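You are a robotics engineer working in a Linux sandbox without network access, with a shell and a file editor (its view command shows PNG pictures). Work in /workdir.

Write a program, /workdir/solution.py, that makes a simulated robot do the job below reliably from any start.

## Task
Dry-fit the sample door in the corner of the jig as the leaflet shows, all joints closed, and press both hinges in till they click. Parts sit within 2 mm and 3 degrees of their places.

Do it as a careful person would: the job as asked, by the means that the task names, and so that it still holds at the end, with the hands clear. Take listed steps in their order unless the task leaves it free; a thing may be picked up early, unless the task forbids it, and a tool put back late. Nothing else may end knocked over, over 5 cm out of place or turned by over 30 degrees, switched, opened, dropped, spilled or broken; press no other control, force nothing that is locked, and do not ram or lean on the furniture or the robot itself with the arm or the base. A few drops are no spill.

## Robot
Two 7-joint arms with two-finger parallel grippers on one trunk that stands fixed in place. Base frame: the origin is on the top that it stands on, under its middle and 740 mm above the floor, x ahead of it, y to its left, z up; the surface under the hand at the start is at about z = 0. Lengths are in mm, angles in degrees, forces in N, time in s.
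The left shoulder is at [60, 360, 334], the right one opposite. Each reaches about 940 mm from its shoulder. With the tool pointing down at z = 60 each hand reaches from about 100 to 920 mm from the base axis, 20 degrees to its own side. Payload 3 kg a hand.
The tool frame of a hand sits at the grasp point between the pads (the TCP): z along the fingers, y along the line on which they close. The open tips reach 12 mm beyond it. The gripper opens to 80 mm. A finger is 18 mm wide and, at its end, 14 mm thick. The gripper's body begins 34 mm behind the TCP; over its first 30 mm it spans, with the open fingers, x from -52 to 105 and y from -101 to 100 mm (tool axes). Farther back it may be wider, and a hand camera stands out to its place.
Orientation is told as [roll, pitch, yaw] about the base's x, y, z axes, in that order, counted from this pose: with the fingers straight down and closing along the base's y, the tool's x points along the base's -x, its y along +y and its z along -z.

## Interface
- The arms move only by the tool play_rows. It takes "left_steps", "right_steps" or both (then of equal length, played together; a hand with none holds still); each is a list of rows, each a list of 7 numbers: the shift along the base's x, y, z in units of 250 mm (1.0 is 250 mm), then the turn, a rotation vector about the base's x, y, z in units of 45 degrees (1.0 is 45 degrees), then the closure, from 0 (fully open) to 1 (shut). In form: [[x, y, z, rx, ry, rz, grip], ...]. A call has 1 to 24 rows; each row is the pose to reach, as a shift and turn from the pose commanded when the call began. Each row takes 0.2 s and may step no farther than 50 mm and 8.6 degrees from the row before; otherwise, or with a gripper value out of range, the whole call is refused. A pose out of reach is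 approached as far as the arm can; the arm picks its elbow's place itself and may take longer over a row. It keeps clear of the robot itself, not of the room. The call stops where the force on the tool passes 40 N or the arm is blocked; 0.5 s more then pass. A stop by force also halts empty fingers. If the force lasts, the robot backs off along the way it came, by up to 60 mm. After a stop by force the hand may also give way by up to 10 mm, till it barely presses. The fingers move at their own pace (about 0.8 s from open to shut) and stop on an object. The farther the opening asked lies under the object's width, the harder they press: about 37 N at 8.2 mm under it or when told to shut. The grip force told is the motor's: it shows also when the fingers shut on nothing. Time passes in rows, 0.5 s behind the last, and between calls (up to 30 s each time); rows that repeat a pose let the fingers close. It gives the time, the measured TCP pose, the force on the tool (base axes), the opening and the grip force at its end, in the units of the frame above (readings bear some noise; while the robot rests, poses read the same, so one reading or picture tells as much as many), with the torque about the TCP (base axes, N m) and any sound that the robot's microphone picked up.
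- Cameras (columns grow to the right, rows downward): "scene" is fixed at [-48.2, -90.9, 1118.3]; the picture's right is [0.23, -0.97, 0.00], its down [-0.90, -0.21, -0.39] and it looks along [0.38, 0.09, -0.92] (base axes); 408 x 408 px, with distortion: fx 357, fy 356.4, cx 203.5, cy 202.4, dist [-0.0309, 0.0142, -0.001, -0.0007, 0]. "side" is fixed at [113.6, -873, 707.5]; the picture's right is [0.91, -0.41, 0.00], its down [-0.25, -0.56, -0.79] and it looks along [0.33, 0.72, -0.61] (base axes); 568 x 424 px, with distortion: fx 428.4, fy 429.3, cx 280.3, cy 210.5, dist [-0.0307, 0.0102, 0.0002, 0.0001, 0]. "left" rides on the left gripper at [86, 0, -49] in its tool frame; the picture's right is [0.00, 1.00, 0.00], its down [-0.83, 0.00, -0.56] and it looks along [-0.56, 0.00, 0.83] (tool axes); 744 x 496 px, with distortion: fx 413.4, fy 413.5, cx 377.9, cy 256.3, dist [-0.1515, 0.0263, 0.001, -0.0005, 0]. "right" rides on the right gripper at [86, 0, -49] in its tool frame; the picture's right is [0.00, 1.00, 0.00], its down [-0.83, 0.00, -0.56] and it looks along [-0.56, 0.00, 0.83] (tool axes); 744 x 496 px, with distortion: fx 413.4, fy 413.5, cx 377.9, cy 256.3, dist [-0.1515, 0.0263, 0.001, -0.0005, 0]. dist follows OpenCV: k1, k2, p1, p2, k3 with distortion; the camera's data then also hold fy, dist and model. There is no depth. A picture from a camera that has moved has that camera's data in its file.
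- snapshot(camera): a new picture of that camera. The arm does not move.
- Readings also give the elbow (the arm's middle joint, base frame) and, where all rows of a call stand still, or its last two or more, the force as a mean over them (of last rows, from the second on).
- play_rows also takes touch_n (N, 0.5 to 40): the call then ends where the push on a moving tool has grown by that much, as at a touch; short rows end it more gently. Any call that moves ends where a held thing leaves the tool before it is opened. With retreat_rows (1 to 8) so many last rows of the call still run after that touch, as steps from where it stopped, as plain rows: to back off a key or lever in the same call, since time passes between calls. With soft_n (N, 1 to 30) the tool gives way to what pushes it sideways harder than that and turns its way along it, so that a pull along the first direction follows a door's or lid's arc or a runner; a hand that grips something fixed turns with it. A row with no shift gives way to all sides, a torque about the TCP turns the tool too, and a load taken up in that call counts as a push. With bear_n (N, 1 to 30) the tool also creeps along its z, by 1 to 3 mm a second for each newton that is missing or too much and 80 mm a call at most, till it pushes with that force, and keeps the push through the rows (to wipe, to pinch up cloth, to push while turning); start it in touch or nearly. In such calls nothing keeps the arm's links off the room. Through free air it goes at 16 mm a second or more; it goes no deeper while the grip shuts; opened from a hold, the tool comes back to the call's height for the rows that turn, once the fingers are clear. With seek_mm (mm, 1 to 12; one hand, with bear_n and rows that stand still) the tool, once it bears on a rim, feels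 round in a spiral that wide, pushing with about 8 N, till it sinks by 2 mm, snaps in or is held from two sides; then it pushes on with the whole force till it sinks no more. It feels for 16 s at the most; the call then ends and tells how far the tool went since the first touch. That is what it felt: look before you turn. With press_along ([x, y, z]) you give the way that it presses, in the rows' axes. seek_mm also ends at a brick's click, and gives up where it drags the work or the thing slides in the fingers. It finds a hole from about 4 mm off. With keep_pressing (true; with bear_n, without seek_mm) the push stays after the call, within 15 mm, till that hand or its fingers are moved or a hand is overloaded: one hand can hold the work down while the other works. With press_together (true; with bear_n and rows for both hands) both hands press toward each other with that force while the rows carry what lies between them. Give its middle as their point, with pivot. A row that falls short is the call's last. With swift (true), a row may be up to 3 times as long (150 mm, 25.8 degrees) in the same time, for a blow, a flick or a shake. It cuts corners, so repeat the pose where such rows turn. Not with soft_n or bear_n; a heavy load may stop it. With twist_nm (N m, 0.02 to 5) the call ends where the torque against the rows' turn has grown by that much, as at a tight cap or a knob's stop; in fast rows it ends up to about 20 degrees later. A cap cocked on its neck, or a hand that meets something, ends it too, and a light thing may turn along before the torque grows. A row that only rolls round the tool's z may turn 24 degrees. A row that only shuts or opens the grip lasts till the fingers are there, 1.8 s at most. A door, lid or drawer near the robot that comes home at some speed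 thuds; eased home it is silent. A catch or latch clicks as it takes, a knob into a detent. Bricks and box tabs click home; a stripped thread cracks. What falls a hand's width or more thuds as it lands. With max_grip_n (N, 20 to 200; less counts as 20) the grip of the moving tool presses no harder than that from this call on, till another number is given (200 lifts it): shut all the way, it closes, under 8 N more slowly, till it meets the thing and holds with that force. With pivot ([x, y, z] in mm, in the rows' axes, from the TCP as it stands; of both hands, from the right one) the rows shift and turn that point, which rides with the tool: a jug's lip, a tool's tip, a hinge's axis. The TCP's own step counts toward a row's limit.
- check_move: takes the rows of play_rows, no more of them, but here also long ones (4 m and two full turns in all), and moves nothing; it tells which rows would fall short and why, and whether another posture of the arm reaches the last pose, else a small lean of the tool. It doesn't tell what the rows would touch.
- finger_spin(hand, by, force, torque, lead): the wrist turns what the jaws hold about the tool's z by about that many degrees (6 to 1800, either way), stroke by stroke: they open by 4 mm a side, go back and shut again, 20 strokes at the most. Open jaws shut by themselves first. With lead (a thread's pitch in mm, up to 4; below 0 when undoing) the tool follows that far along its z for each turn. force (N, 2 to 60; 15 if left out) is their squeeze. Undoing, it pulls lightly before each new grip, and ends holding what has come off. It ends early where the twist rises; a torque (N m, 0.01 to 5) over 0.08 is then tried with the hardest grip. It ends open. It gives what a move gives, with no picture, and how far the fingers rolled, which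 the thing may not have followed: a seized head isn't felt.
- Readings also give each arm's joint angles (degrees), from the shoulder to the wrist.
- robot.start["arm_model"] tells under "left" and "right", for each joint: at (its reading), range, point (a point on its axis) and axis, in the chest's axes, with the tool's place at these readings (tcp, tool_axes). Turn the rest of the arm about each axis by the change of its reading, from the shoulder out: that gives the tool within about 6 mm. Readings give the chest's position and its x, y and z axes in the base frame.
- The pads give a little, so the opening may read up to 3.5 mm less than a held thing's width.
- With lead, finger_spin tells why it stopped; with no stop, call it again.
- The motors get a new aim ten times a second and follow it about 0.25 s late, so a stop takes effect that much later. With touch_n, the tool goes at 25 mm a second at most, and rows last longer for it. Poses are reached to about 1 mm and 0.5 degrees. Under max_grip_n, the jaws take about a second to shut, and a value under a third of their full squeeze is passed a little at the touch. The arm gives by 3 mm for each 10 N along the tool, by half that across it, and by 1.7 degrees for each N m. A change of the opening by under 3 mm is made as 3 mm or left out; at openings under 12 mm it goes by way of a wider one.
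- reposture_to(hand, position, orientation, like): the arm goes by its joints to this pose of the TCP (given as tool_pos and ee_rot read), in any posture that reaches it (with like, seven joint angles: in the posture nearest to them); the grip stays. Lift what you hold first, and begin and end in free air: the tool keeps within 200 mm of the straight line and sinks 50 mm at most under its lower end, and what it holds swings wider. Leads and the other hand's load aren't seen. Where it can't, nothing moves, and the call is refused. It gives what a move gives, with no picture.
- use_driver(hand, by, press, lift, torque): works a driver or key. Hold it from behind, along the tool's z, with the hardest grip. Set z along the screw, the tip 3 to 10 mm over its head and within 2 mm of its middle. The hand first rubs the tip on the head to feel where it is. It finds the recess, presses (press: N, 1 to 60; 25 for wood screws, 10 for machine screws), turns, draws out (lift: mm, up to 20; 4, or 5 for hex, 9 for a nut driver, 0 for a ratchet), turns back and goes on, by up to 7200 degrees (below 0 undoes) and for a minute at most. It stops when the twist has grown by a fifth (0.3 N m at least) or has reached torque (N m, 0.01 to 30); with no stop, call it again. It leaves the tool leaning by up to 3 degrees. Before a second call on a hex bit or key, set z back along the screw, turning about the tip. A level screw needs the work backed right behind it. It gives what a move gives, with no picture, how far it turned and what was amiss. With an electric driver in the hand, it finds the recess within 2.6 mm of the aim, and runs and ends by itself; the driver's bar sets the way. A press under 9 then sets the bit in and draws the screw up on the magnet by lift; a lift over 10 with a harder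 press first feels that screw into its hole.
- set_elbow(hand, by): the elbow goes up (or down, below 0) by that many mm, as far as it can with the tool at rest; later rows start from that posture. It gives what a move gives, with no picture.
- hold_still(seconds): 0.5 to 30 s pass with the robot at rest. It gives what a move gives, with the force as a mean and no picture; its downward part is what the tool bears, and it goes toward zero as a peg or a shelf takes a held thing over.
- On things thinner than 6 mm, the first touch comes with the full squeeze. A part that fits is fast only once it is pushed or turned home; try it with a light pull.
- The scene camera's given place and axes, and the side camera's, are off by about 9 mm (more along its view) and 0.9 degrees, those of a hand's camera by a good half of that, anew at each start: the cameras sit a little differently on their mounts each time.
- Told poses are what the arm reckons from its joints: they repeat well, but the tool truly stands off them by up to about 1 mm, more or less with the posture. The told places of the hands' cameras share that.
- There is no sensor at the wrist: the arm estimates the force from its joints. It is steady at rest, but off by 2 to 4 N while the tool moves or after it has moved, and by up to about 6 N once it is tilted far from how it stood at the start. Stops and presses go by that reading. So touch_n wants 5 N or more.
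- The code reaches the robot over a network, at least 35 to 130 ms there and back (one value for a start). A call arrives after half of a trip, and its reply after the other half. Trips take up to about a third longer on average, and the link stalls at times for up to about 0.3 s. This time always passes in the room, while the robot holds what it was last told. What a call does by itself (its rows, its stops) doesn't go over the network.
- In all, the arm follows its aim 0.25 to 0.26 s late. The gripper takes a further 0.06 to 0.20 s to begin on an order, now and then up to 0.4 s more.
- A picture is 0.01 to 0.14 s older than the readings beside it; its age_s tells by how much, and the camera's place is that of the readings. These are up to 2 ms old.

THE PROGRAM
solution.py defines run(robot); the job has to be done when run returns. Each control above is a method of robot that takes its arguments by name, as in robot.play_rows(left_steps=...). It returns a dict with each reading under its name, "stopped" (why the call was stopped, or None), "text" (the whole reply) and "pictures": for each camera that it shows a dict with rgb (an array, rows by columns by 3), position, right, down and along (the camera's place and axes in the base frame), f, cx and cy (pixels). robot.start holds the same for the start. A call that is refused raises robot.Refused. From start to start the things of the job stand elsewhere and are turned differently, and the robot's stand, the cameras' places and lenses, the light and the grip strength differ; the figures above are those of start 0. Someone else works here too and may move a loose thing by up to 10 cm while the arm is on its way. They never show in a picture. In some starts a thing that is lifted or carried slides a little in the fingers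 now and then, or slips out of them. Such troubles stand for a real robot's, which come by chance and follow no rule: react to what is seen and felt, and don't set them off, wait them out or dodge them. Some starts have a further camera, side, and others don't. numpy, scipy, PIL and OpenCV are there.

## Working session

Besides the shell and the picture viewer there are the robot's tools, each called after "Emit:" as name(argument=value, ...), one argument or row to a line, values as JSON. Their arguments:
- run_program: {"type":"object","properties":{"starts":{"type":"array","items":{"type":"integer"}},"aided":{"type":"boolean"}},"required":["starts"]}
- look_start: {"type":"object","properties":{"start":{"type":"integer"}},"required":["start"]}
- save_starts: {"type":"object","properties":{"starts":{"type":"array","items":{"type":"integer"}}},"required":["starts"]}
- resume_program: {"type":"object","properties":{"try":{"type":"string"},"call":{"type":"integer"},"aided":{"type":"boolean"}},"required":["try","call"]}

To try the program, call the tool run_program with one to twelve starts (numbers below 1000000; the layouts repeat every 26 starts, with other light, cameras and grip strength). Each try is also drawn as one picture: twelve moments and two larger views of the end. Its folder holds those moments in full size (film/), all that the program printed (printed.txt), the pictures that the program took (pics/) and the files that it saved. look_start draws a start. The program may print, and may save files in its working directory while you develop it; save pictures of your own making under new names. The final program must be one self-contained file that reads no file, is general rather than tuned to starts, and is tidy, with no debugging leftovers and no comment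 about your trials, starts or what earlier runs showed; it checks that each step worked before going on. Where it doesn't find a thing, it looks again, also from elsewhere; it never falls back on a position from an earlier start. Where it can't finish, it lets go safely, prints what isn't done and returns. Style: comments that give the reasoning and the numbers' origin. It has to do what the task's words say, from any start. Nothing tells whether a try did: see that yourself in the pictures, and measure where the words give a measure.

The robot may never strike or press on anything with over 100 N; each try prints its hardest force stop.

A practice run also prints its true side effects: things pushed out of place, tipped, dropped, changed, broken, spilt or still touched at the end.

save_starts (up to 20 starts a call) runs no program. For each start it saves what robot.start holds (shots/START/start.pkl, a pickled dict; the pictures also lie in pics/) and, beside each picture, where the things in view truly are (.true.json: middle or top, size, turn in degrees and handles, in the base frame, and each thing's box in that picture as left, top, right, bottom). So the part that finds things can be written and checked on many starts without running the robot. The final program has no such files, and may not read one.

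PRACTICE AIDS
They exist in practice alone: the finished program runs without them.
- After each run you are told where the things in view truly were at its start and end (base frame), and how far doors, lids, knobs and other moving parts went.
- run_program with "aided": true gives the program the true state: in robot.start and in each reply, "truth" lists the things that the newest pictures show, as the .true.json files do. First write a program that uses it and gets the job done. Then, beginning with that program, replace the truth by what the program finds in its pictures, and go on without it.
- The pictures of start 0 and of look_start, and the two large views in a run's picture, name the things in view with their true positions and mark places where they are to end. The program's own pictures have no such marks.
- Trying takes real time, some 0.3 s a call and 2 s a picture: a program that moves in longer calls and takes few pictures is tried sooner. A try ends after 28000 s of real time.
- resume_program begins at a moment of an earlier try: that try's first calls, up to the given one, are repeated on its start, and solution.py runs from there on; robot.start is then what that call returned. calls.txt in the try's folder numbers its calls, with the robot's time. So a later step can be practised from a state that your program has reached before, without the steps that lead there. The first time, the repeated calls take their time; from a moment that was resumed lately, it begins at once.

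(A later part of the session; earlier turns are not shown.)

```bash
cd /workdir; wc -l dev/p*.py; cat dev/p0_head.py dev/p1_motion.py
```

```text
   17 dev/p0_head.py
  382 dev/p1_motion.py
  306 dev/p2_vision.py
   82 dev/p3_things.py
  351 dev/p4_shop.py
  533 dev/p5_job.py
 1671 total
import itertools
import math

import cv2
import numpy as np
from scipy.ndimage import map_coordinates
from scipy.optimize import least_squares
from scipy.spatial.transform import Rotation


class Trouble(Exception):
    """A step did not go as planned; whoever catches it looks again or gives up."""


class OutOfReach(Trouble):
    """No arm has a posture for what was asked; nothing has moved."""


# ---------------------------------------------------------------------------------------------
# Rotations
# ---------------------------------------------------------------------------------------------

def turn(axis, degrees):
    """Rotation matrix (or a stack of them) about x, y or z (0, 1, 2)."""
    cos, sin = np.cos(np.radians(degrees)), np.sin(np.radians(degrees))
    i, j = (axis + 1) % 3, (axis + 2) % 3
    out = np.zeros(np.shape(degrees) + (3, 3))
    out[..., axis, axis] = 1
    out[..., i, i] = out[..., j, j] = cos
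    out[..., j, i], out[..., i, j] = sin, -sin
    return out


def apply(rot, vec):
    return np.einsum("...ij,...j->...i", rot, vec)


def vec(*values):
    return np.array(values, float)


def wrap(degrees, period=360.0):
    return (degrees + period / 2) % period - period / 2


UP = vec(0, 0, 1)
TOOL_DOWN = np.diag([-1.0, 1.0, -1.0])      # the tool's axes at roll = pitch = yaw = 0


def tool_axes(yaw, pitch=0.0, roll=0.0):
    """The fingers close across the heading `yaw` and the camera looks along it. A positive
    pitch leans the wrist forward along the heading."""
    return turn(2, yaw) @ turn(1, pitch) @ turn(0, roll) @ TOOL_DOWN


class Pose:
    """A rigid placement: origin `p` and axes `R` (columns) in a parent frame."""

    def __init__(self, p, R):
        self.p, self.R = np.array(p, float), np.array(R, float)

    @staticmethod
    def flat(x, y, z, yaw):
        return Pose((x, y, z), turn(2, yaw))

    def __call__(self, points):
        return np.asarray(points, float) @ self.R.T + self.p

    def __mul__(self, other):
        return Pose(self(other.p), self.R @ other.R)

    def inverse(self):
        return Pose(-self.R.T @ self.p, self.R.T)

    def shifted(self, by):
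        return Pose(self.p + by, self.R)

    @property
    def yaw(self):
        return math.degrees(math.atan2(self.R[1, 0], self.R[0, 0]))


# ---------------------------------------------------------------------------------------------
# Arms
# ---------------------------------------------------------------------------------------------

# Link vectors with all joints at zero (arm straight up), worked out from robot.start["arm_model"]:
# shoulder to elbow, elbow to wrist, wrist to TCP. The joints turn about z, y, z, y, z, y, z.
UPPER_ARM, FOREARM, HAND = vec(82.5, 0, 316), vec(-82.5, 0, 384), vec(-88, 0, 207)
TIP = 12.0                                  # the finger tips lie this far beyond the TCP
FINGER_WIDTH, FINGER_THICK = 18.0, 14.0
FULL_GAP = 80.0
NO_LOAD = np.zeros((0, 3))

# Balls that cover an arm: (link, x, y, z, radius). Links 0 to 3 count from the shoulder, 4 from
# the elbow, 5 from the wrist, 7 from the TCP. The hand's come from the robot's description.
BALLS = np.array([
    (0, 0, 0, -270, 80), (0, -70, 0, -270, 80), (0, 0, 0, -180, 60), (0, 0, 0, -110, 60),
    (1, 0, 62, 0, 62), (1, 0, -62, 0, 62), (1, 0, 0, 0, 60), (2, 0, 0, 90, 60),
    (2, 0, 0, 160, 58), (2, 0, 0, 230, 58), (3, 82, 55, 316, 58), (3, 82, -55, 316, 58),
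    (4, -82, 0, 100, 58), (4, -82, 0, 170, 56), (5, 0, 70, -130, 35), (5, 0, -70, -130, 35),
    (5, 0, 70, -70, 40), (5, 0, -70, -70, 40), (5, 0, 60, 0, 52), (5, 0, -60, 0, 52),
    (7, 0, 0, -235, 48), (7, 0, 0, -185, 48), (7, 0, 0, -130, 50), (7, 0, 70, -66, 33),
    (7, 0, -70, -66, 33), (7, 0, 25, -66, 33), (7, 0, -25, -66, 33), (7, 86, 0, -52, 24),
    (7, 55, 0, -85, 18), (7, -32, 0, -60, 24), (7, -48, -48, -135, 30), (7, 0, 95, -115, 12),
    (7, 0, 46, -14, 12), (7, 0, -46, -14, 12)], float)
BALL_LINK, BALL_AT, BALL_RADIUS = BALLS[:, 0].astype(int), BALLS[:, 1:4], BALLS[:, 4]
FINGER_BALLS = 2                            # the last two: they are meant to come near things
# The camera post stands on the base's origin, with a thicker foot.
POST = np.array([(10, 0, 60, 75)] + [(0, 0, z, 40) for z in range(150, 900, 60)], float)


class Room:
    """What the arms have to keep off. The robot avoids only itself."""

    def __init__(self):
        self.solids = {}                    # name: convex body as (outward normals, offsets)

    def set_box(self, name, pose, low, high, cuts=()):
        """A box in the frame `pose`, less the half spaces `cuts` (normal, point on the plane)."""
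        faces = [(-axis, low) for axis in np.eye(3)] + [(axis, high) for axis in np.eye(3)]
        faces += list(cuts)
        normals = np.array([pose.R @ n / np.linalg.norm(n) for n, _ in faces])
        self.solids[name] = normals, (normals * pose([at for _, at in faces])).sum(1)

    def distance(self, points):
        out = np.full(points.shape[:-1], 500.0)
        for normals, offsets in self.solids.values():
            out = np.minimum(out, (points @ normals.T - offsets).max(-1))
        return out


class Arm:
    """One arm. Long moves go through planned joint postures, since many parts lie so near a
    shoulder that only a folded wrist reaches them; short ones are straight rows. Poses count in
    `frame`, which is the base's until the arm has seen the jig and the jig's from then on."""

    def __init__(self, robot, name, room):
        self.robot, self.name, self.room = robot, name, room
        self.side = 1 if name == "left" else -1
        self.shoulder = vec(60, 360 * self.side, 334)
        self.signs = vec(-self.side, 1, -self.side, 1, -self.side, 1, -self.side)
        self.low, self.high = np.array(robot.start["arm_model"][name]["range"], float).T
        self.other = None
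        self.load = NO_LOAD                 # outline points of what is held, in tool axes
        self.frame = Pose.flat(0, 0, 0, 0)
        self.mount = np.zeros(6)            # the hand camera's error of seat, see View
        self.clicked = False
        self.read(robot.start)
        self.aim = self.pose
        self.parked = self.joints           # where this arm waits while the other one moves
        self.closure = float(np.clip(1 - self.gap / FULL_GAP, 0, 1))

    def read(self, reply):
        roll, pitch, yaw = reply[self.name + "_ee_rot"]
        self.pose = self.frame.inverse() * Pose(reply[self.name + "_tool_pos"], tool_axes(yaw, pitch, roll))
        self.joints = np.array(reply[self.name + "_joint angles"], float)
        self.force = np.array(reply[self.name + "_ft_force"], float) @ self.frame.R
        self.gap = reply[self.name + "_finger_gap"]
        self.clicked |= any(sound in str(reply.get("heard")) for sound in ("snap", "click"))
        self.reply = reply

    def shift_frame(self, to):
        self.frame, self.aim = self.frame * to, to.inverse() * self.aim
        self.read(self.reply)

    # -- kinematics ---------------------------------------------------------------------------

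    def frames(self, joints):
        """Axes and origins of the links 0 to 7 for a stack of postures."""
        angles = joints * self.signs
        axes = [np.broadcast_to(np.eye(3), joints.shape[:-1] + (3, 3))]
        for j in range(7):
            axes.append(axes[-1] @ turn(1 if j % 2 else 2, angles[..., j]))
        shoulder = self.shoulder + 0 * joints[..., :3]
        elbow = shoulder + axes[3] @ UPPER_ARM
        wrist = elbow + axes[4] @ FOREARM
        origins = [shoulder] * 4 + [elbow, wrist, wrist, wrist + axes[6] @ HAND]
        return np.stack(axes, -3), np.stack(origins, -2)

    def tool_at(self, joints):
        axes, origins = self.frames(joints)
        return Pose(origins[7], axes[7])

    def balls(self, joints):
        axes, origins = self.frames(joints)
        return origins[..., BALL_LINK, :] + apply(axes[..., BALL_LINK, :, :], BALL_AT)

    def postures(self, pose):
        """All postures that give a pose, NaN where there is none. The last joint is stepped
        through its range; it fixes the wrist point, and the rest follows in closed form, with
        two choices at the wrist and two at the shoulder. A row keeps its meaning between poses."""
        pose = self.frame * pose
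        q7 = np.arange(self.low[6] + 4, self.high[6] - 3, 4.0) * self.signs[6]
        axes6 = pose.R @ turn(2, -q7)
        reach = pose.p - axes6 @ HAND - self.shoulder
        upper, fore = np.linalg.norm(UPPER_ARM), np.linalg.norm(FOREARM)
        kink = math.asin(UPPER_ARM[0] / upper) - math.asin(FOREARM[0] / fore)
        found = []
        with np.errstate(invalid="ignore", divide="ignore"):
            q4 = np.degrees(kink + np.arccos(((reach ** 2).sum(1) - upper ** 2 - fore ** 2)
                                             / (2 * upper * fore)))
            in4 = turn(1, -q4) @ UPPER_ARM + FOREARM
            in6 = apply(axes6.transpose(0, 2, 1), reach)
            spread = np.arccos(in4[:, 2] / np.hypot(in6[:, 0], in6[:, 2]))
            for wrist in (1, -1):
                q6 = wrap(np.degrees(np.arctan2(-in6[:, 0], in6[:, 2]) + wrist * spread) - 90) + 90
                in5 = apply(turn(1, q6), in6)
                q5 = np.degrees(np.arctan2(-in5[:, 1] / in4[:, 0], in5[:, 0] / in4[:, 0]))
                m = axes6 @ turn(1, -q6) @ turn(2, -q5) @ turn(1, -q4)
                for s in (1, -1):
                    first = np.c_[np.arctan2(s * m[:, 1, 2], s * m[:, 0, 2]),
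                                  s * np.arccos(m[:, 2, 2]),
                                  np.arctan2(s * m[:, 2, 1], -s * m[:, 2, 0])]
                    found.append(np.c_[np.degrees(first), q4, q5, q6, q7] * self.signs)
        return np.vstack(found)

    def clearances(self, joints):
        """Free distance to the robot's own parts, and to the table and the room's solids."""
        balls = self.balls(joints)
        near, far, moving = BALL_LINK <= 2, BALL_LINK >= 5, BALL_LINK >= 2
        own = np.linalg.norm(balls[:, near, None] - balls[:, None, far], axis=-1)
        own = (own - BALL_RADIUS[near, None] - BALL_RADIUS[far]).min((1, 2))
        fixed = np.vstack([POST, np.c_[self.other.balls(self.other.parked), BALL_RADIUS]])
        rest = np.linalg.norm(balls[:, moving, None] - fixed[:, :3], axis=-1)
        rest = (rest - BALL_RADIUS[moving, None] - fixed[:, 3]).min((1, 2))
        room = self.room.distance(balls[:, moving]) - BALL_RADIUS[moving]
        table = (balls[:, moving, 2] - BALL_RADIUS[moving])[:, :-FINGER_BALLS]
        return np.minimum(own, rest), np.minimum(room.min(1), table.min(1))

    def strain(self, joints):
        """How awkward postures are: near a joint's end or near a collision; inf if impossible."""
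        margin = np.minimum(joints - self.low, self.high - joints).min(1)
        out = np.full(len(joints), np.inf)
        ok = margin > 2
        if ok.any():
            own, room = self.clearances(joints[ok])
            cost = (np.maximum(0, 1 - margin[ok] / 16) ** 2 * 12
                    + np.maximum(0, 1 - own / 55) ** 2 * 16
                    + np.maximum(0, 1 - room / 25) ** 2 * 10)
            out[ok] = np.where((own > 5) & (room > 3), cost, np.inf)
        return out

    def choices(self, poses):
        """Postures for the first of some nearby poses from which rows reach the others too,
        as (costs, postures), best first."""
        stack = np.stack([self.postures(pose) for pose in poses])
        swing = np.abs(stack - stack[0]).max((0, 2))
        inside = ((stack > self.low + 2) & (stack < self.high - 2)).all((0, 2)) & (swing < 70)
        if not inside.any():
            return [], []
        stack, swing = stack[:, inside], swing[inside]
        first = stack[0]
        cost = np.max([self.strain(joints) for joints in stack], 0)
        # An upright elbow and an unfolded wrist leave rows the most freedom.
        cost += (first[:, 2] / 70) ** 2 + (first[:, 4] / 110) ** 2 + (swing / 50) ** 2
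        cost += np.abs(first - self.joints).max(1) / 200
        order = np.argsort(cost)[:np.isfinite(cost).sum()]
        return cost[order], first[order]

    def cost(self, poses):
        costs, _ = self.choices(poses)
        return costs[0] if len(costs) else np.inf

    # -- long moves ---------------------------------------------------------------------------

    def leg_costs(self, starts, ends, floor, steps=14):
        """Costs of straight joint moves. Finger tips and load stay above `floor`; with a load
        a low way is the better one, so that a slip is a short fall."""
        share = np.linspace(0, 1, steps)[None, :, None]
        joints = (starts[:, None] * (1 - share) + ends[:, None] * share).reshape(-1, 7)
        own, room = self.clearances(joints)
        axes, origins = self.frames(joints)
        outline = np.vstack([self.load, [(0, 50, TIP), (0, -50, TIP)]])
        points = origins[:, 7, None] + outline @ axes[:, 7].transpose(0, 2, 1)
        height = points[..., 2].min(1)
        room = np.minimum(room, self.room.distance(points).min(1))
        if len(self.load):
            fixed = np.vstack([POST, np.c_[self.balls(self.joints), BALL_RADIUS][BALL_LINK == 0],
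                               np.c_[self.other.balls(self.other.parked), BALL_RADIUS]])
            apart = np.linalg.norm(points[:, :, None] - fixed[:, :3], axis=-1) - fixed[:, 3]
            room = np.minimum(room, apart.min((1, 2)))
        own, room, height = (v.reshape(len(starts), steps) for v in (own, room, height))
        tight = np.maximum(0, 1 - own / 40) ** 2 * 8 + np.maximum(0, 1 - room / 30) ** 2 * 12
        cost = np.abs(ends - starts).max(1) / 100 + tight.mean(1)
        if len(self.load):
            lean = np.degrees(np.arccos(np.clip(axes[:, 7, 2] @ self.aim.R[2], -1, 1)))
            cost += height.mean(1) / 60 + lean.reshape(-1, steps).mean(1) / 30
        # The balls are generous, so a move may begin inside one; it must not get any deeper.
        free = (own.min(1) > 3) & (room.min(1) >= np.minimum(2, room[:, 0])) & (height.min(1) >= floor)
        return np.where(free, cost, np.inf)

    def route(self, goal, floor, tries):
        """Postures to pass on the way to `goal`: none, or up to two drawn at random."""
        start = self.joints
        direct = self.leg_costs(start[None], goal[None], floor, 40)[0]
        rng = np.random.default_rng(tries)
        if tries == 0 and np.isfinite(direct) and (direct < 2.5 or not len(self.load)):
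            return [goal]
        best, way = (direct if tries == 0 else np.inf), [goal]
        for scatter in (8, 20, 40):
            share = rng.uniform(0, 1, (160, 1))
            vias = start + share * (goal - start) + rng.normal(0, scatter, (160, 7))
            vias = np.clip(vias, self.low + 5, self.high - 5)
            out = self.leg_costs(np.tile(start, (160, 1)), vias, floor)
            back = self.leg_costs(vias, np.tile(goal, (160, 1)), floor)
            options = [((out[i] + back[i]) * 0.7, [vias[i]]) for i in range(160)]
            if not np.isfinite(out + back).any():
                pairs = list(itertools.product(np.argsort(out)[:12], np.argsort(back)[:12]))
                middle = self.leg_costs(*(vias[list(k)] for k in zip(*pairs)), floor)
                options = [(out[i] + m + back[j], [vias[i], vias[j]])
                           for (i, j), m in zip(pairs, middle)]
            for cost, stops in sorted(options, key=lambda option: option[0])[:5]:
                chain = np.array([start, *stops, goal])
                if cost < best and np.isfinite(self.leg_costs(chain[:-1], chain[1:], floor, 40)).all():
                    best, way = cost, stops + [goal]
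            if np.isfinite(best):
                return way
        return None

    def travel(self, poses, floor=45.0):
        """Go to the first of `poses`, in a posture that suits the others too. The joint path is
        sent in short pieces, so that the robot has no room to choose a way of its own."""
        outline = np.vstack([self.load, [(0, 50, TIP), (0, -50, TIP)]])
        shunned = []
        for tries in range(6):
            _, goals = self.choices(poses)
            goals = [g for g in goals if all(np.abs(g - bad).max() > 20 for bad in shunned)]
            if not goals:
                break
            lowest = min(floor, self.pose(outline)[:, 2].min() - 3, poses[0](outline)[:, 2].min() - 3)
            way = self.route(goals[0], lowest, tries)
            try:
                for stop in way or ():
                    start = self.joints
                    pieces = max(1, math.ceil(np.abs(stop - start).max() / 45))
                    for k in range(1, pieces + 1):
                        self.reposture(start + (stop - start) * k / pieces)
                if way:
                    return
            except self.robot.Refused:
                if tries % 2 == 0:
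                    continue
            shunned.append(goals[0])
        raise Trouble(f"the {self.name} arm finds no way to {poses[0].p.round()}")

    def reposture(self, joints):
        pose = self.tool_at(joints)
        angles = Rotation.from_matrix(pose.R @ TOOL_DOWN).as_euler("xyz", degrees=True)
        reply = self.robot.reposture_to(hand=self.name, position=pose.p.tolist(),
                                        orientation=angles.tolist(), like=joints.tolist())
        self.read(reply)
        self.aim = self.pose if reply["stopped"] else self.frame.inverse() * pose
        if reply["stopped"]:
            raise Trouble(f"the {self.name} arm was stopped: {reply['stopped']}")

    # -- short moves --------------------------------------------------------------------------

    def play(self, rows, **options):
        rows = [(np.reshape(row, (2, 3)) @ self.frame.R.T).ravel().tolist() + [self.closure] for row in rows]
        try:
            self.read(self.robot.play_rows(**{self.name + "_steps": rows}, **options))
        except self.robot.Refused as refusal:
            return f"refused: {refusal}"
        return self.reply["stopped"]

    def move(self, goal, step=20.0, settle=0, **options):
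        """A straight move, `step` mm a row, then `settle` rows at rest. Returns why it was
        stopped, or None."""
        while True:
            shift = goal.p - self.aim.p
            twist = Rotation.from_matrix(goal.R @ self.aim.R.T).as_rotvec(degrees=True)
            total = max(1, math.ceil(max(np.linalg.norm(shift) / step, np.linalg.norm(twist) / 6)))
            count = min(total, 24 - settle)
            rows = [np.r_[shift / 250, twist / 45] * k / total for k in range(1, count + 1)]
            stopped = self.play(rows + [rows[-1]] * (settle if count == total else 0), **options)
            share = count / total
            if stopped:                     # the commanded pose is then as far on as the tool got
                share = (self.pose.p - self.aim.p) @ shift / max(shift @ shift, 1e-6)
            part = Rotation.from_rotvec(twist * np.clip(share, 0, 1), degrees=True).as_matrix()
            self.aim = Pose(self.aim.p + shift * share, part @ self.aim.R)
            if not stopped and "short" in self.reply["text"]:
                stopped = "out of reach"
            if stopped and "row's line" not in stopped:
                self.aim = self.pose
            if stopped or count == total:
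                return stopped

    def go(self, goal, step=20.0, **options):
        """A straight move through what should be free air."""
        stopped = self.move(goal, step, **options)
        if stopped:
            raise Trouble(f"the {self.name} hand was stopped near {self.pose.p.round()}: {stopped}")

    def set_gap(self, gap, **options):
        self.closure = float(np.clip(1 - gap / FULL_GAP, 0, 1))
        if self.play([np.zeros(6)] * 2, **options):
            self.aim = self.pose
```

```bash
cd /workdir; cat dev/p4_shop.py
```

```text
# ---------------------------------------------------------------------------------------------
# Looking around: the jig, the cameras' calibration and the whereabouts of the parts
# ---------------------------------------------------------------------------------------------

JIG_MIDDLE = vec(135, 160, JIG_TOP)
DOOR_CORNERS = corners((-10, -10, DOOR_TOP), (270, 320, DOOR_TOP))
JIG_CORNERS = corners((-22, -22, JIG_TOP), (284, 335, JIG_TOP))
AREA = vec(-280, -420), vec(440, 740)       # the clear table round the jig, in the jig's frame
BENCH_EDGE = -287.0                         # behind the table; its top is at 160, with tools on it
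SURVEY = [(260, -170), (30, -170), (-90, 500), (170, 500)]
NEEDED = {BORED_STILE: 1, PLAIN_STILE: 1, RAIL: 2, SLAT: 4, HINGE: 2}


class Thing:
    """A part, and its poses in the jig's frame when first seen and when last seen or set down."""

    def __init__(self, kind, pose):
        self.kind, self.home, self.pose = kind, pose, pose
        self.groove_known = kind in (SLAT, HINGE)

    def distance(self, points):
        return self.kind.body.distance(self.pose.inverse()(points))


def patch(middle, half_x, half_y):
    return middle + corners((-half_x, -half_y, 0), (half_x, half_y, 0))


class Shop:
    """The two arms, what they have seen, and the looking that keeps this up to date."""

    def __init__(self, robot):
        self.robot, self.room = robot, Room()
        self.arms = [Arm(robot, name, self.room) for name in ("left", "right")]
        self.arms[0].other, self.arms[1].other = self.arms[::-1]
        self.busy = None                    # the arm at work; the other one is parked
        self.loose, self.fitted = [], []
        self.setbacks = 0                   # on the present part; each makes choices vary more
        self.whim = np.random.default_rng(0)

    def park(self, arm, floor=70.0):
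        """High up at the arm's own side, above anything that stands on the table."""
        arm.travel([arm.frame.inverse() * Pose((330, 600 * arm.side, 400), tool_axes(40 * arm.side))], floor)
        arm.parked = arm.joints

    def use(self, arm):
        if self.busy not in (None, arm):
            self.park(self.busy)
        self.busy = arm

    def choose(self, options, arms=None):
        """Of options (penalty, groups of poses, anything), the one that an arm does most easily,
        as (arm, option). The poses of a group are reached from one another by rows."""
        best, least = None, np.inf
        penalties = [option[0] + self.whim.uniform(0, 2 * self.setbacks) for option in options]
        for penalty, option in sorted(zip(penalties, options), key=lambda pair: pair[0]):
            for arm in arms or self.arms:
                cost = penalty + (1.5 if self.busy not in (None, arm) else 0.0)
                for poses in option[1]:
                    # A stretched arm gives way more, and reaches across the other one's place.
                    cost += max(0, np.linalg.norm((arm.frame(poses[0].p) - arm.shoulder)[:2]) - 520) / 70
                    cost += arm.cost(poses) if cost < least else np.inf
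                if cost < least:
                    best, least = (arm, option), cost
        if best is None:
            raise OutOfReach("no arm reaches there")
        return best

    # -- taking pictures ----------------------------------------------------------------------

    def snap(self, arm):
        return View(self.robot.snapshot(camera=arm.name)["pictures"][arm.name], arm)

    def look(self, points, eyes, arms=None, floor=70.0):
        """A picture of `points` from one of the places `eyes`; the earlier ones are preferred."""
        options = []
        for (rank, eye), yaw, pitch in itertools.product(enumerate(eyes), range(0, 360, 30), (0, 16, 32)):
            axes = tool_axes(yaw, pitch)
            x, y, z = ((points - eye) @ axes @ CAMERA_AXES).T
            # 1 is the picture's border, or the row where the fingers begin.
            off = max(np.abs(x / z).max() / 0.9, np.abs(y / z + 0.14).max() / 0.47)
            if z.min() > 0 and off < 1.5:
                penalty = 0.8 * min(rank, 1) + off ** 2 + 15 * max(0, off - 1)
                options.append((penalty, [[Pose(eye - axes @ CAMERA_AT, axes)]]))
        arm, (_, (poses,)) = self.choose(options, arms)
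        self.use(arm)
        arm.travel(poses, floor)
        return self.snap(arm)

    def look_down(self, points, height, arms=None, floor=70.0):
        middle = points.mean(0)
        eyes = [vec(*middle[:2], 0) + vec(x, y, 1) * height
                for x, y in ((0, 0), (0.3, 0), (-0.3, 0), (0, 0.3), (0, -0.3))]
        return self.look(points, eyes, arms, floor)

    def covers(self, but=None):
        """Bodies that may hide edges: the jig's and those of the fitted parts."""
        return ([(Pose.flat(0, 0, 0, 0), body) for body in JIG_BODIES[2:4]]
                + [(thing.pose, thing.kind.body) for thing in self.fitted if thing is not but])

    def anchor(self, view, thing=None):
        """Re-seat a picture on the jig that it shows: this takes the arm's own error of up to a
        millimetre out of what is measured in it."""
        covers = self.covers()[2:] + ([(thing.pose, thing.kind.body)] if thing else [])
        fit = Fit(JIG, Pose.flat(0, 0, 0, 0), [view], (2, 2, 0, 0, 0, 0.5), covers, (4, 3, 2, 2))
        if fit.share > 0.6:
            view.told = fit.pose.inverse() * view.told

    # -- getting ready ------------------------------------------------------------------------

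    def jig_in(self, views, low, high, yaw):
        (score, pose), = Plan(views, low, high, 4.0).search(JIG, Pose.flat(0, 0, 0, 0), yaw + np.arange(-30, 31, 3), 1)
        return pose if score > 0.25 else None

    def find_jig(self):
        """The jig's rough pose in the base frame: from the fixed camera, or else by the hands."""
        views = [View(self.robot.snapshot(camera="scene")["pictures"]["scene"])]
        for y in (200, -200, 550, -550, None):
            jig = self.jig_in(views, (-50, -1000), (900, 1000), 180)
            if jig:
                return jig
            if y:
                views.append(self.look_down(patch(vec(380, y, 0), 150, 250), 480, floor=340))
        raise Trouble("the jig is nowhere to be seen")

    def mark_room(self, frame, foot, half_width):
        """Tell the arms about the leaflet, whose struts stand 80 mm in from its sides, and to keep
        above whatever is beyond the clear area."""
        card, face = Pose((0, 0, 0), turn(0, LEAFLET_SLOPE)), (turn(0, LEAFLET_SLOPE) @ UP, (0, -3, 0))
        self.room.set_box("card", frame * foot * card, (-half_width, -3, -7), (half_width, 302, 3))
        self.room.set_box("struts", frame * foot, (80 - half_width, -3, 0), (half_width - 80, 180, 270), [face])
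        self.room.set_box("bench", frame, (-900, -900, 0), (BENCH_EDGE, 1500, 165))
        self.room.set_box("tools", frame, (-900, -900, 0), (BENCH_EDGE - 50, 1500, 330))
        self.room.set_box("beside", frame, (-900, AREA[1][1], 0), (200, 1500, 270))

    def calibrate(self, arm):
        """A hand camera sits up to 15 mm and a degree off its told place. Seen with the wrist
        turned different ways, the jig gives both that error and its own pose; two views side by
        side tell the jig's turn from the camera's."""
        views = [self.look_down(JIG_CORNERS, 340, [arm], floor=120)]
        jig = self.jig_in(views, (-130, -130), (400, 450), 0)
        if jig is None:
            raise Trouble(f"the {arm.name} camera does not see the jig")
        wide = (24, 14, 8, 4, 2, 2)
        fit = Fit(JIG, jig, views, reaches=wide, mount=arm.mount)
        for yaw, aside in ((-120, 0), (-65, 0), (0, 140), (0, -140), (65, 0), (120, 0)):
            options = []
            for less, height in itertools.product((1, 0.8, 0.6), (190, 240)):
                axes = tool_axes(180 + yaw * less)
                eye = fit.pose(JIG_MIDDLE + (0, aside * less, 0)) - axes @ CAMERA_AXES[:, 2] * height / CAMERA_AXES[2, 2]
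                options.append((10 * (1 - less) + height / 200, [[Pose(eye - axes @ CAMERA_AT, axes)]]))
            try:
                arm.travel(self.choose(options, [arm])[1][1][0], 110)
            except Trouble:
                continue
            views.append(self.snap(arm))
            fit = Fit(JIG, fit.pose, views, reaches=wide, mount=arm.mount)
        if len(views) < 6 or fit.share < 0.8:
            raise Trouble(f"the {arm.name} camera could not be calibrated")
        arm.shift_frame(fit.pose)

    def find_leaflet(self):
        points = corners((-50, -110, 0), (-170, 420, 240))[[0, 2, 5, 7]]
        view = self.look(points, [vec(x, 155, 380) for x in (130, 60, 200)])
        rest = Pose((0, 0, 0), turn(0, LEAFLET_SLOPE))
        (_, pose), = Plan([view], (-320, -220), (20, 530), 4.0).search(LEAFLET, rest, range(78, 103, 2), 1)
        fit = Fit(LEAFLET, pose, [view], covers=self.covers())
        if fit.share > 0.5 and fit.slack < 1.5:
            self.mark_room(view.arm.frame, fit.pose * rest.inverse(), 213)

    def get_ready(self):
        for arm in self.arms:
            arm.move(arm.aim.shifted(UP * max(1, 400 - arm.aim.p[2])), 40)
            arm.parked = arm.joints
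        for arm in self.arms:
            self.park(arm, 340)
        jig = self.find_jig()
        # Until the leaflet has been seen, a broad strip behind the back fence is kept clear.
        self.mark_room(jig, Pose.flat(-10, 160, 0, 90), 300)
        for arm in self.arms:
            arm.shift_frame(jig)
        for arm in list(self.arms):
            for attempt in range(3):
                try:
                    self.calibrate(arm)
                    break
                except Trouble:
                    arm.mount[:] = 0
            else:
                self.arms.remove(arm)       # the jig is out of this arm's reach
        if not self.arms:
            raise Trouble("neither hand camera could be calibrated")
        self.mark_room(self.arms[0].frame, Pose.flat(-40, 157, 0, 90), 270)
        self.find_leaflet()

    # -- finding parts ------------------------------------------------------------------------

    def bore_side(self, pose, views):
        """+1 or -1 if a stile has bores on that side of its middle line, 0 if it is plain."""
        spots = {side: pose([(x + dx, 18 * side, 0) for x in (-90, 90) for dx in (-5, 0, 5)]) for side in (1, -1)}
        plain = pose([(x, 0, 0) for x in range(-140, 141, 10)])
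        view = max(views, key=lambda view: view.sees(view.project(plain)).sum() - abs(view.camera.p[2]) / 1e3)
        for side, points in spots.items():
            points = points[view.sees(view.project(points))]
            if len(points) and np.median(view.warmth(points)) > np.median(view.warmth(plain)) + 0.25:
                return side
        return 0

    def may_rest(self, kind, pose, floor, things):
        """Whether what is under a part, the jig or one of `things`, may hold it at the height `floor`.
        One picture alone does not tell a near thing from a far one well."""
        points = pose([kind.middle + (x * kind.length, 0, z * kind.thick) for x in np.linspace(-0.4, 0.4, 9)
                       for z in ((0,) if kind is not HINGE or pose.R[2, 2] > 0.9 else (-0.35, 0.4))])
        tops = [(body, body.top) for body in JIG_BODIES]
        tops += [(thing, thing.pose.p[2]) for thing in things if thing.kind is not HINGE]
        under = np.max([top * (body.distance(points * (1, 1, 0) + UP * (top - 1)) < 0) for body, top in tops], 0)
        return under.min() - 3 < floor < max(under.max(), kind.laid_out_on) + 3

    def sightings(self, kind, plan, floors, known):
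        """Likely poses of a kind of part that lies on one of the heights `floors`, best first,
        leaving out the places of the things `known`."""
        yaws = range(0, 360, 6) if kind is HINGE else range(0, 180, 3)
        found = []
        for rest, floor in itertools.product(kind.rests, floors):
            for score, pose in plan.search(kind.shape, rest.shifted(UP * floor), yaws, 8):
                if score > 0.2 and self.may_rest(kind, pose, floor, known):
                    fit = Fit(kind.shape, pose, plan.views, covers=self.covers(), reaches=(6, 4, 2))
                    found.append((score * (fit.share + fit.worst), fit.pose))
        things = []
        for worth, pose in sorted(found, key=lambda item: -item[0]):
            middle = pose(kind.middle)
            if kind in (BORED_STILE, PLAIN_STILE) and (kind is BORED_STILE) != bool(self.bore_side(pose, plan.views)):
                continue
            if worth > 0.2 and all(other.distance(middle) > 3 for other in known + things):
                things.append(Thing(kind, pose))
        return things

    def survey(self, height=380):
        """Look over the whole table, and list the loose parts afresh."""
        views = []
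        for x, y in SURVEY:
            try:
                views.append(self.look_down(patch(vec(x, y, 0), 120, 220), height))
            except Trouble:
                continue
        self.loose = []
        plan = Plan(views, *AREA, 2.5)
        for kind, count in NEEDED.items():
            count -= sum(thing.kind is kind for thing in self.fitted)
            if count:
                self.loose += self.sightings(kind, plan, [kind.laid_out_on], self.loose + self.fitted)[:count]
        self.mark_hinges()

    def mark_hinges(self, but=None):
        """Hinges are the only parts tall enough to be in the way of a gripper's body."""
        for k in range(NEEDED[HINGE]):
            self.room.solids.pop(("hinge", k), None)
        for k, thing in enumerate(t for t in self.loose + self.fitted if t.kind is HINGE and t is not but):
            self.room.set_box(("hinge", k), self.arms[0].frame * thing.pose, HINGE.low, HINGE.high)

    def measure(self, thing, views, slack=1.6):
        """Fit a thing near its known pose; True, and the pose is kept, if it is really there.
        It is taken to rest as before unless another height or tilt fits clearly better."""
        kind, covers = thing.kind, self.covers(thing)
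        level = best = Fit(kind.shape, thing.pose, views, ON_TABLE, covers)
        pose = level.pose
        if level.share < 0.93:
            roll = 5 if kind is HINGE or len(views) > 1 else 0.5
            free = Fit(kind.shape, pose, views, (10, 10, 10, roll, 5, 5), covers, axes=pose.R)
            if free.share > level.share + 0.08:
                best = free
                if np.abs(free.pose(kind.corners) - pose(kind.corners))[:, 2].max() > 3.5:
                    pose = free.pose
        # Metal shows its edges less well; an upright hinge's flange all but hides its cup.
        share, worst = (0.78, 0.45) if kind is not HINGE else (0.58, 0.3 if pose.R[2, 2] < 0.9 else -1)
        if best.share > share and best.worst > worst and level.slack < slack:
            thing.pose = pose
            return True
        return False

    def look_at(self, thing, arms=None):
        points = thing.pose(thing.kind.corners)
        on_jig = JIG_BODIES[4].distance(vec(*points.mean(0)[:2], 5)) < 0
        height = 190 if thing.kind is HINGE else 260
        view = self.look_down(points + (JIG_MIDDLE - points.mean(0)) * (0.3, 0.3, 0) * on_jig, height, arms)
        if on_jig:
            self.anchor(view, thing)
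        return view

    def observe(self, thing):
        """Bring a thing's pose up to date, searching for it if it is not where it was."""
        if not self.measure(thing, [self.look_at(thing)]):
            self.search(thing)
        if not thing.groove_known:
            self.find_groove(thing)

    def search(self, thing):
        """Look for a thing that was moved or dropped: round its last place, then further out."""
        last, kind = thing.pose.p * (1, 1, 0), thing.kind
        others = [other for other in self.loose + self.fitted if other is not thing]
        for x, y in [last[:2], JIG_MIDDLE[:2], *SURVEY]:
            try:
                view = self.look_down(patch(vec(x, y, 0), 150, 220), 400)
            except Trouble:
                continue
            plan = Plan([view], np.maximum(AREA[0], (x - 300, y - 340)), np.minimum(AREA[1], (x + 300, y + 340)), 2.5)
            for found in self.sightings(kind, plan, (0, JIG_TOP, BATTEN_TOP, PANEL_TOP, DOOR_TOP), others)[:3]:
                try:
                    close = self.look_at(found)
                except Trouble:
                    continue
                if self.measure(found, [close]) or self.measure(found, [view, close]):
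                    thing.pose, thing.groove_known = found.pose, found.groove_known
                    return
        raise Trouble(f"a {kind.name} is nowhere to be seen")

    def shows_groove(self, thing, side):
        """Look at one long side of a board at a slant. A groove is a band of bare wood between two
        painted ones, warmer than both by 0.25 or more. None if that side is not to be seen."""
        face = side * thing.kind.width / 2
        bands = vec(*[[(x, face, z) for x in range(-60, 61, 5)] for z in (-3, -10.5, -16)])
        eyes = [thing.pose((x, face + side * out, out * 1.2)) for out in (105, 160) for x in (0, 50, -50, 100, -100)]
        try:
            view = self.look(thing.pose(bands[0]), eyes)
        except Trouble:
            return None
        seen = Thing(thing.kind, thing.pose)
        if not self.measure(seen, [view], np.inf):
            return None
        points = seen.pose(bands)
        shown = view.sees(view.project(points)).all(0)
        for place, body in self.covers(thing) + [(t.pose, t.kind.body) for t in self.loose if t is not thing]:
            shown &= ~body.hides(place.inverse()(points[2]), place.inverse()(view.camera.p), 0)
        if shown.sum() < 8:
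            return None
        upper, middle, lower = np.median(view.warmth(points[:, shown] + UP * vec(-2, 0, 2)[:, None, None, None]), 2).T
        return (middle - np.maximum(upper, lower)).max() > 0.15

    def find_groove(self, thing):
        """Turn a board's frame so that -y is its grooved side. Only a groove that was seen settles
        this; a plain side gives a guess, which is checked once the board lies on the jig."""
        guess = -1
        for side in sorted((-1, 1), key=lambda side: -side * thing.pose.R[0, 1]):
            grooved = self.shows_groove(thing, side)
            if grooved is not None:
                guess = side if grooved else -side
            if grooved:
                thing.groove_known = True
                break
        thing.pose = thing.pose * Pose.flat(0, 0, 0, 90 + 90 * guess)
```

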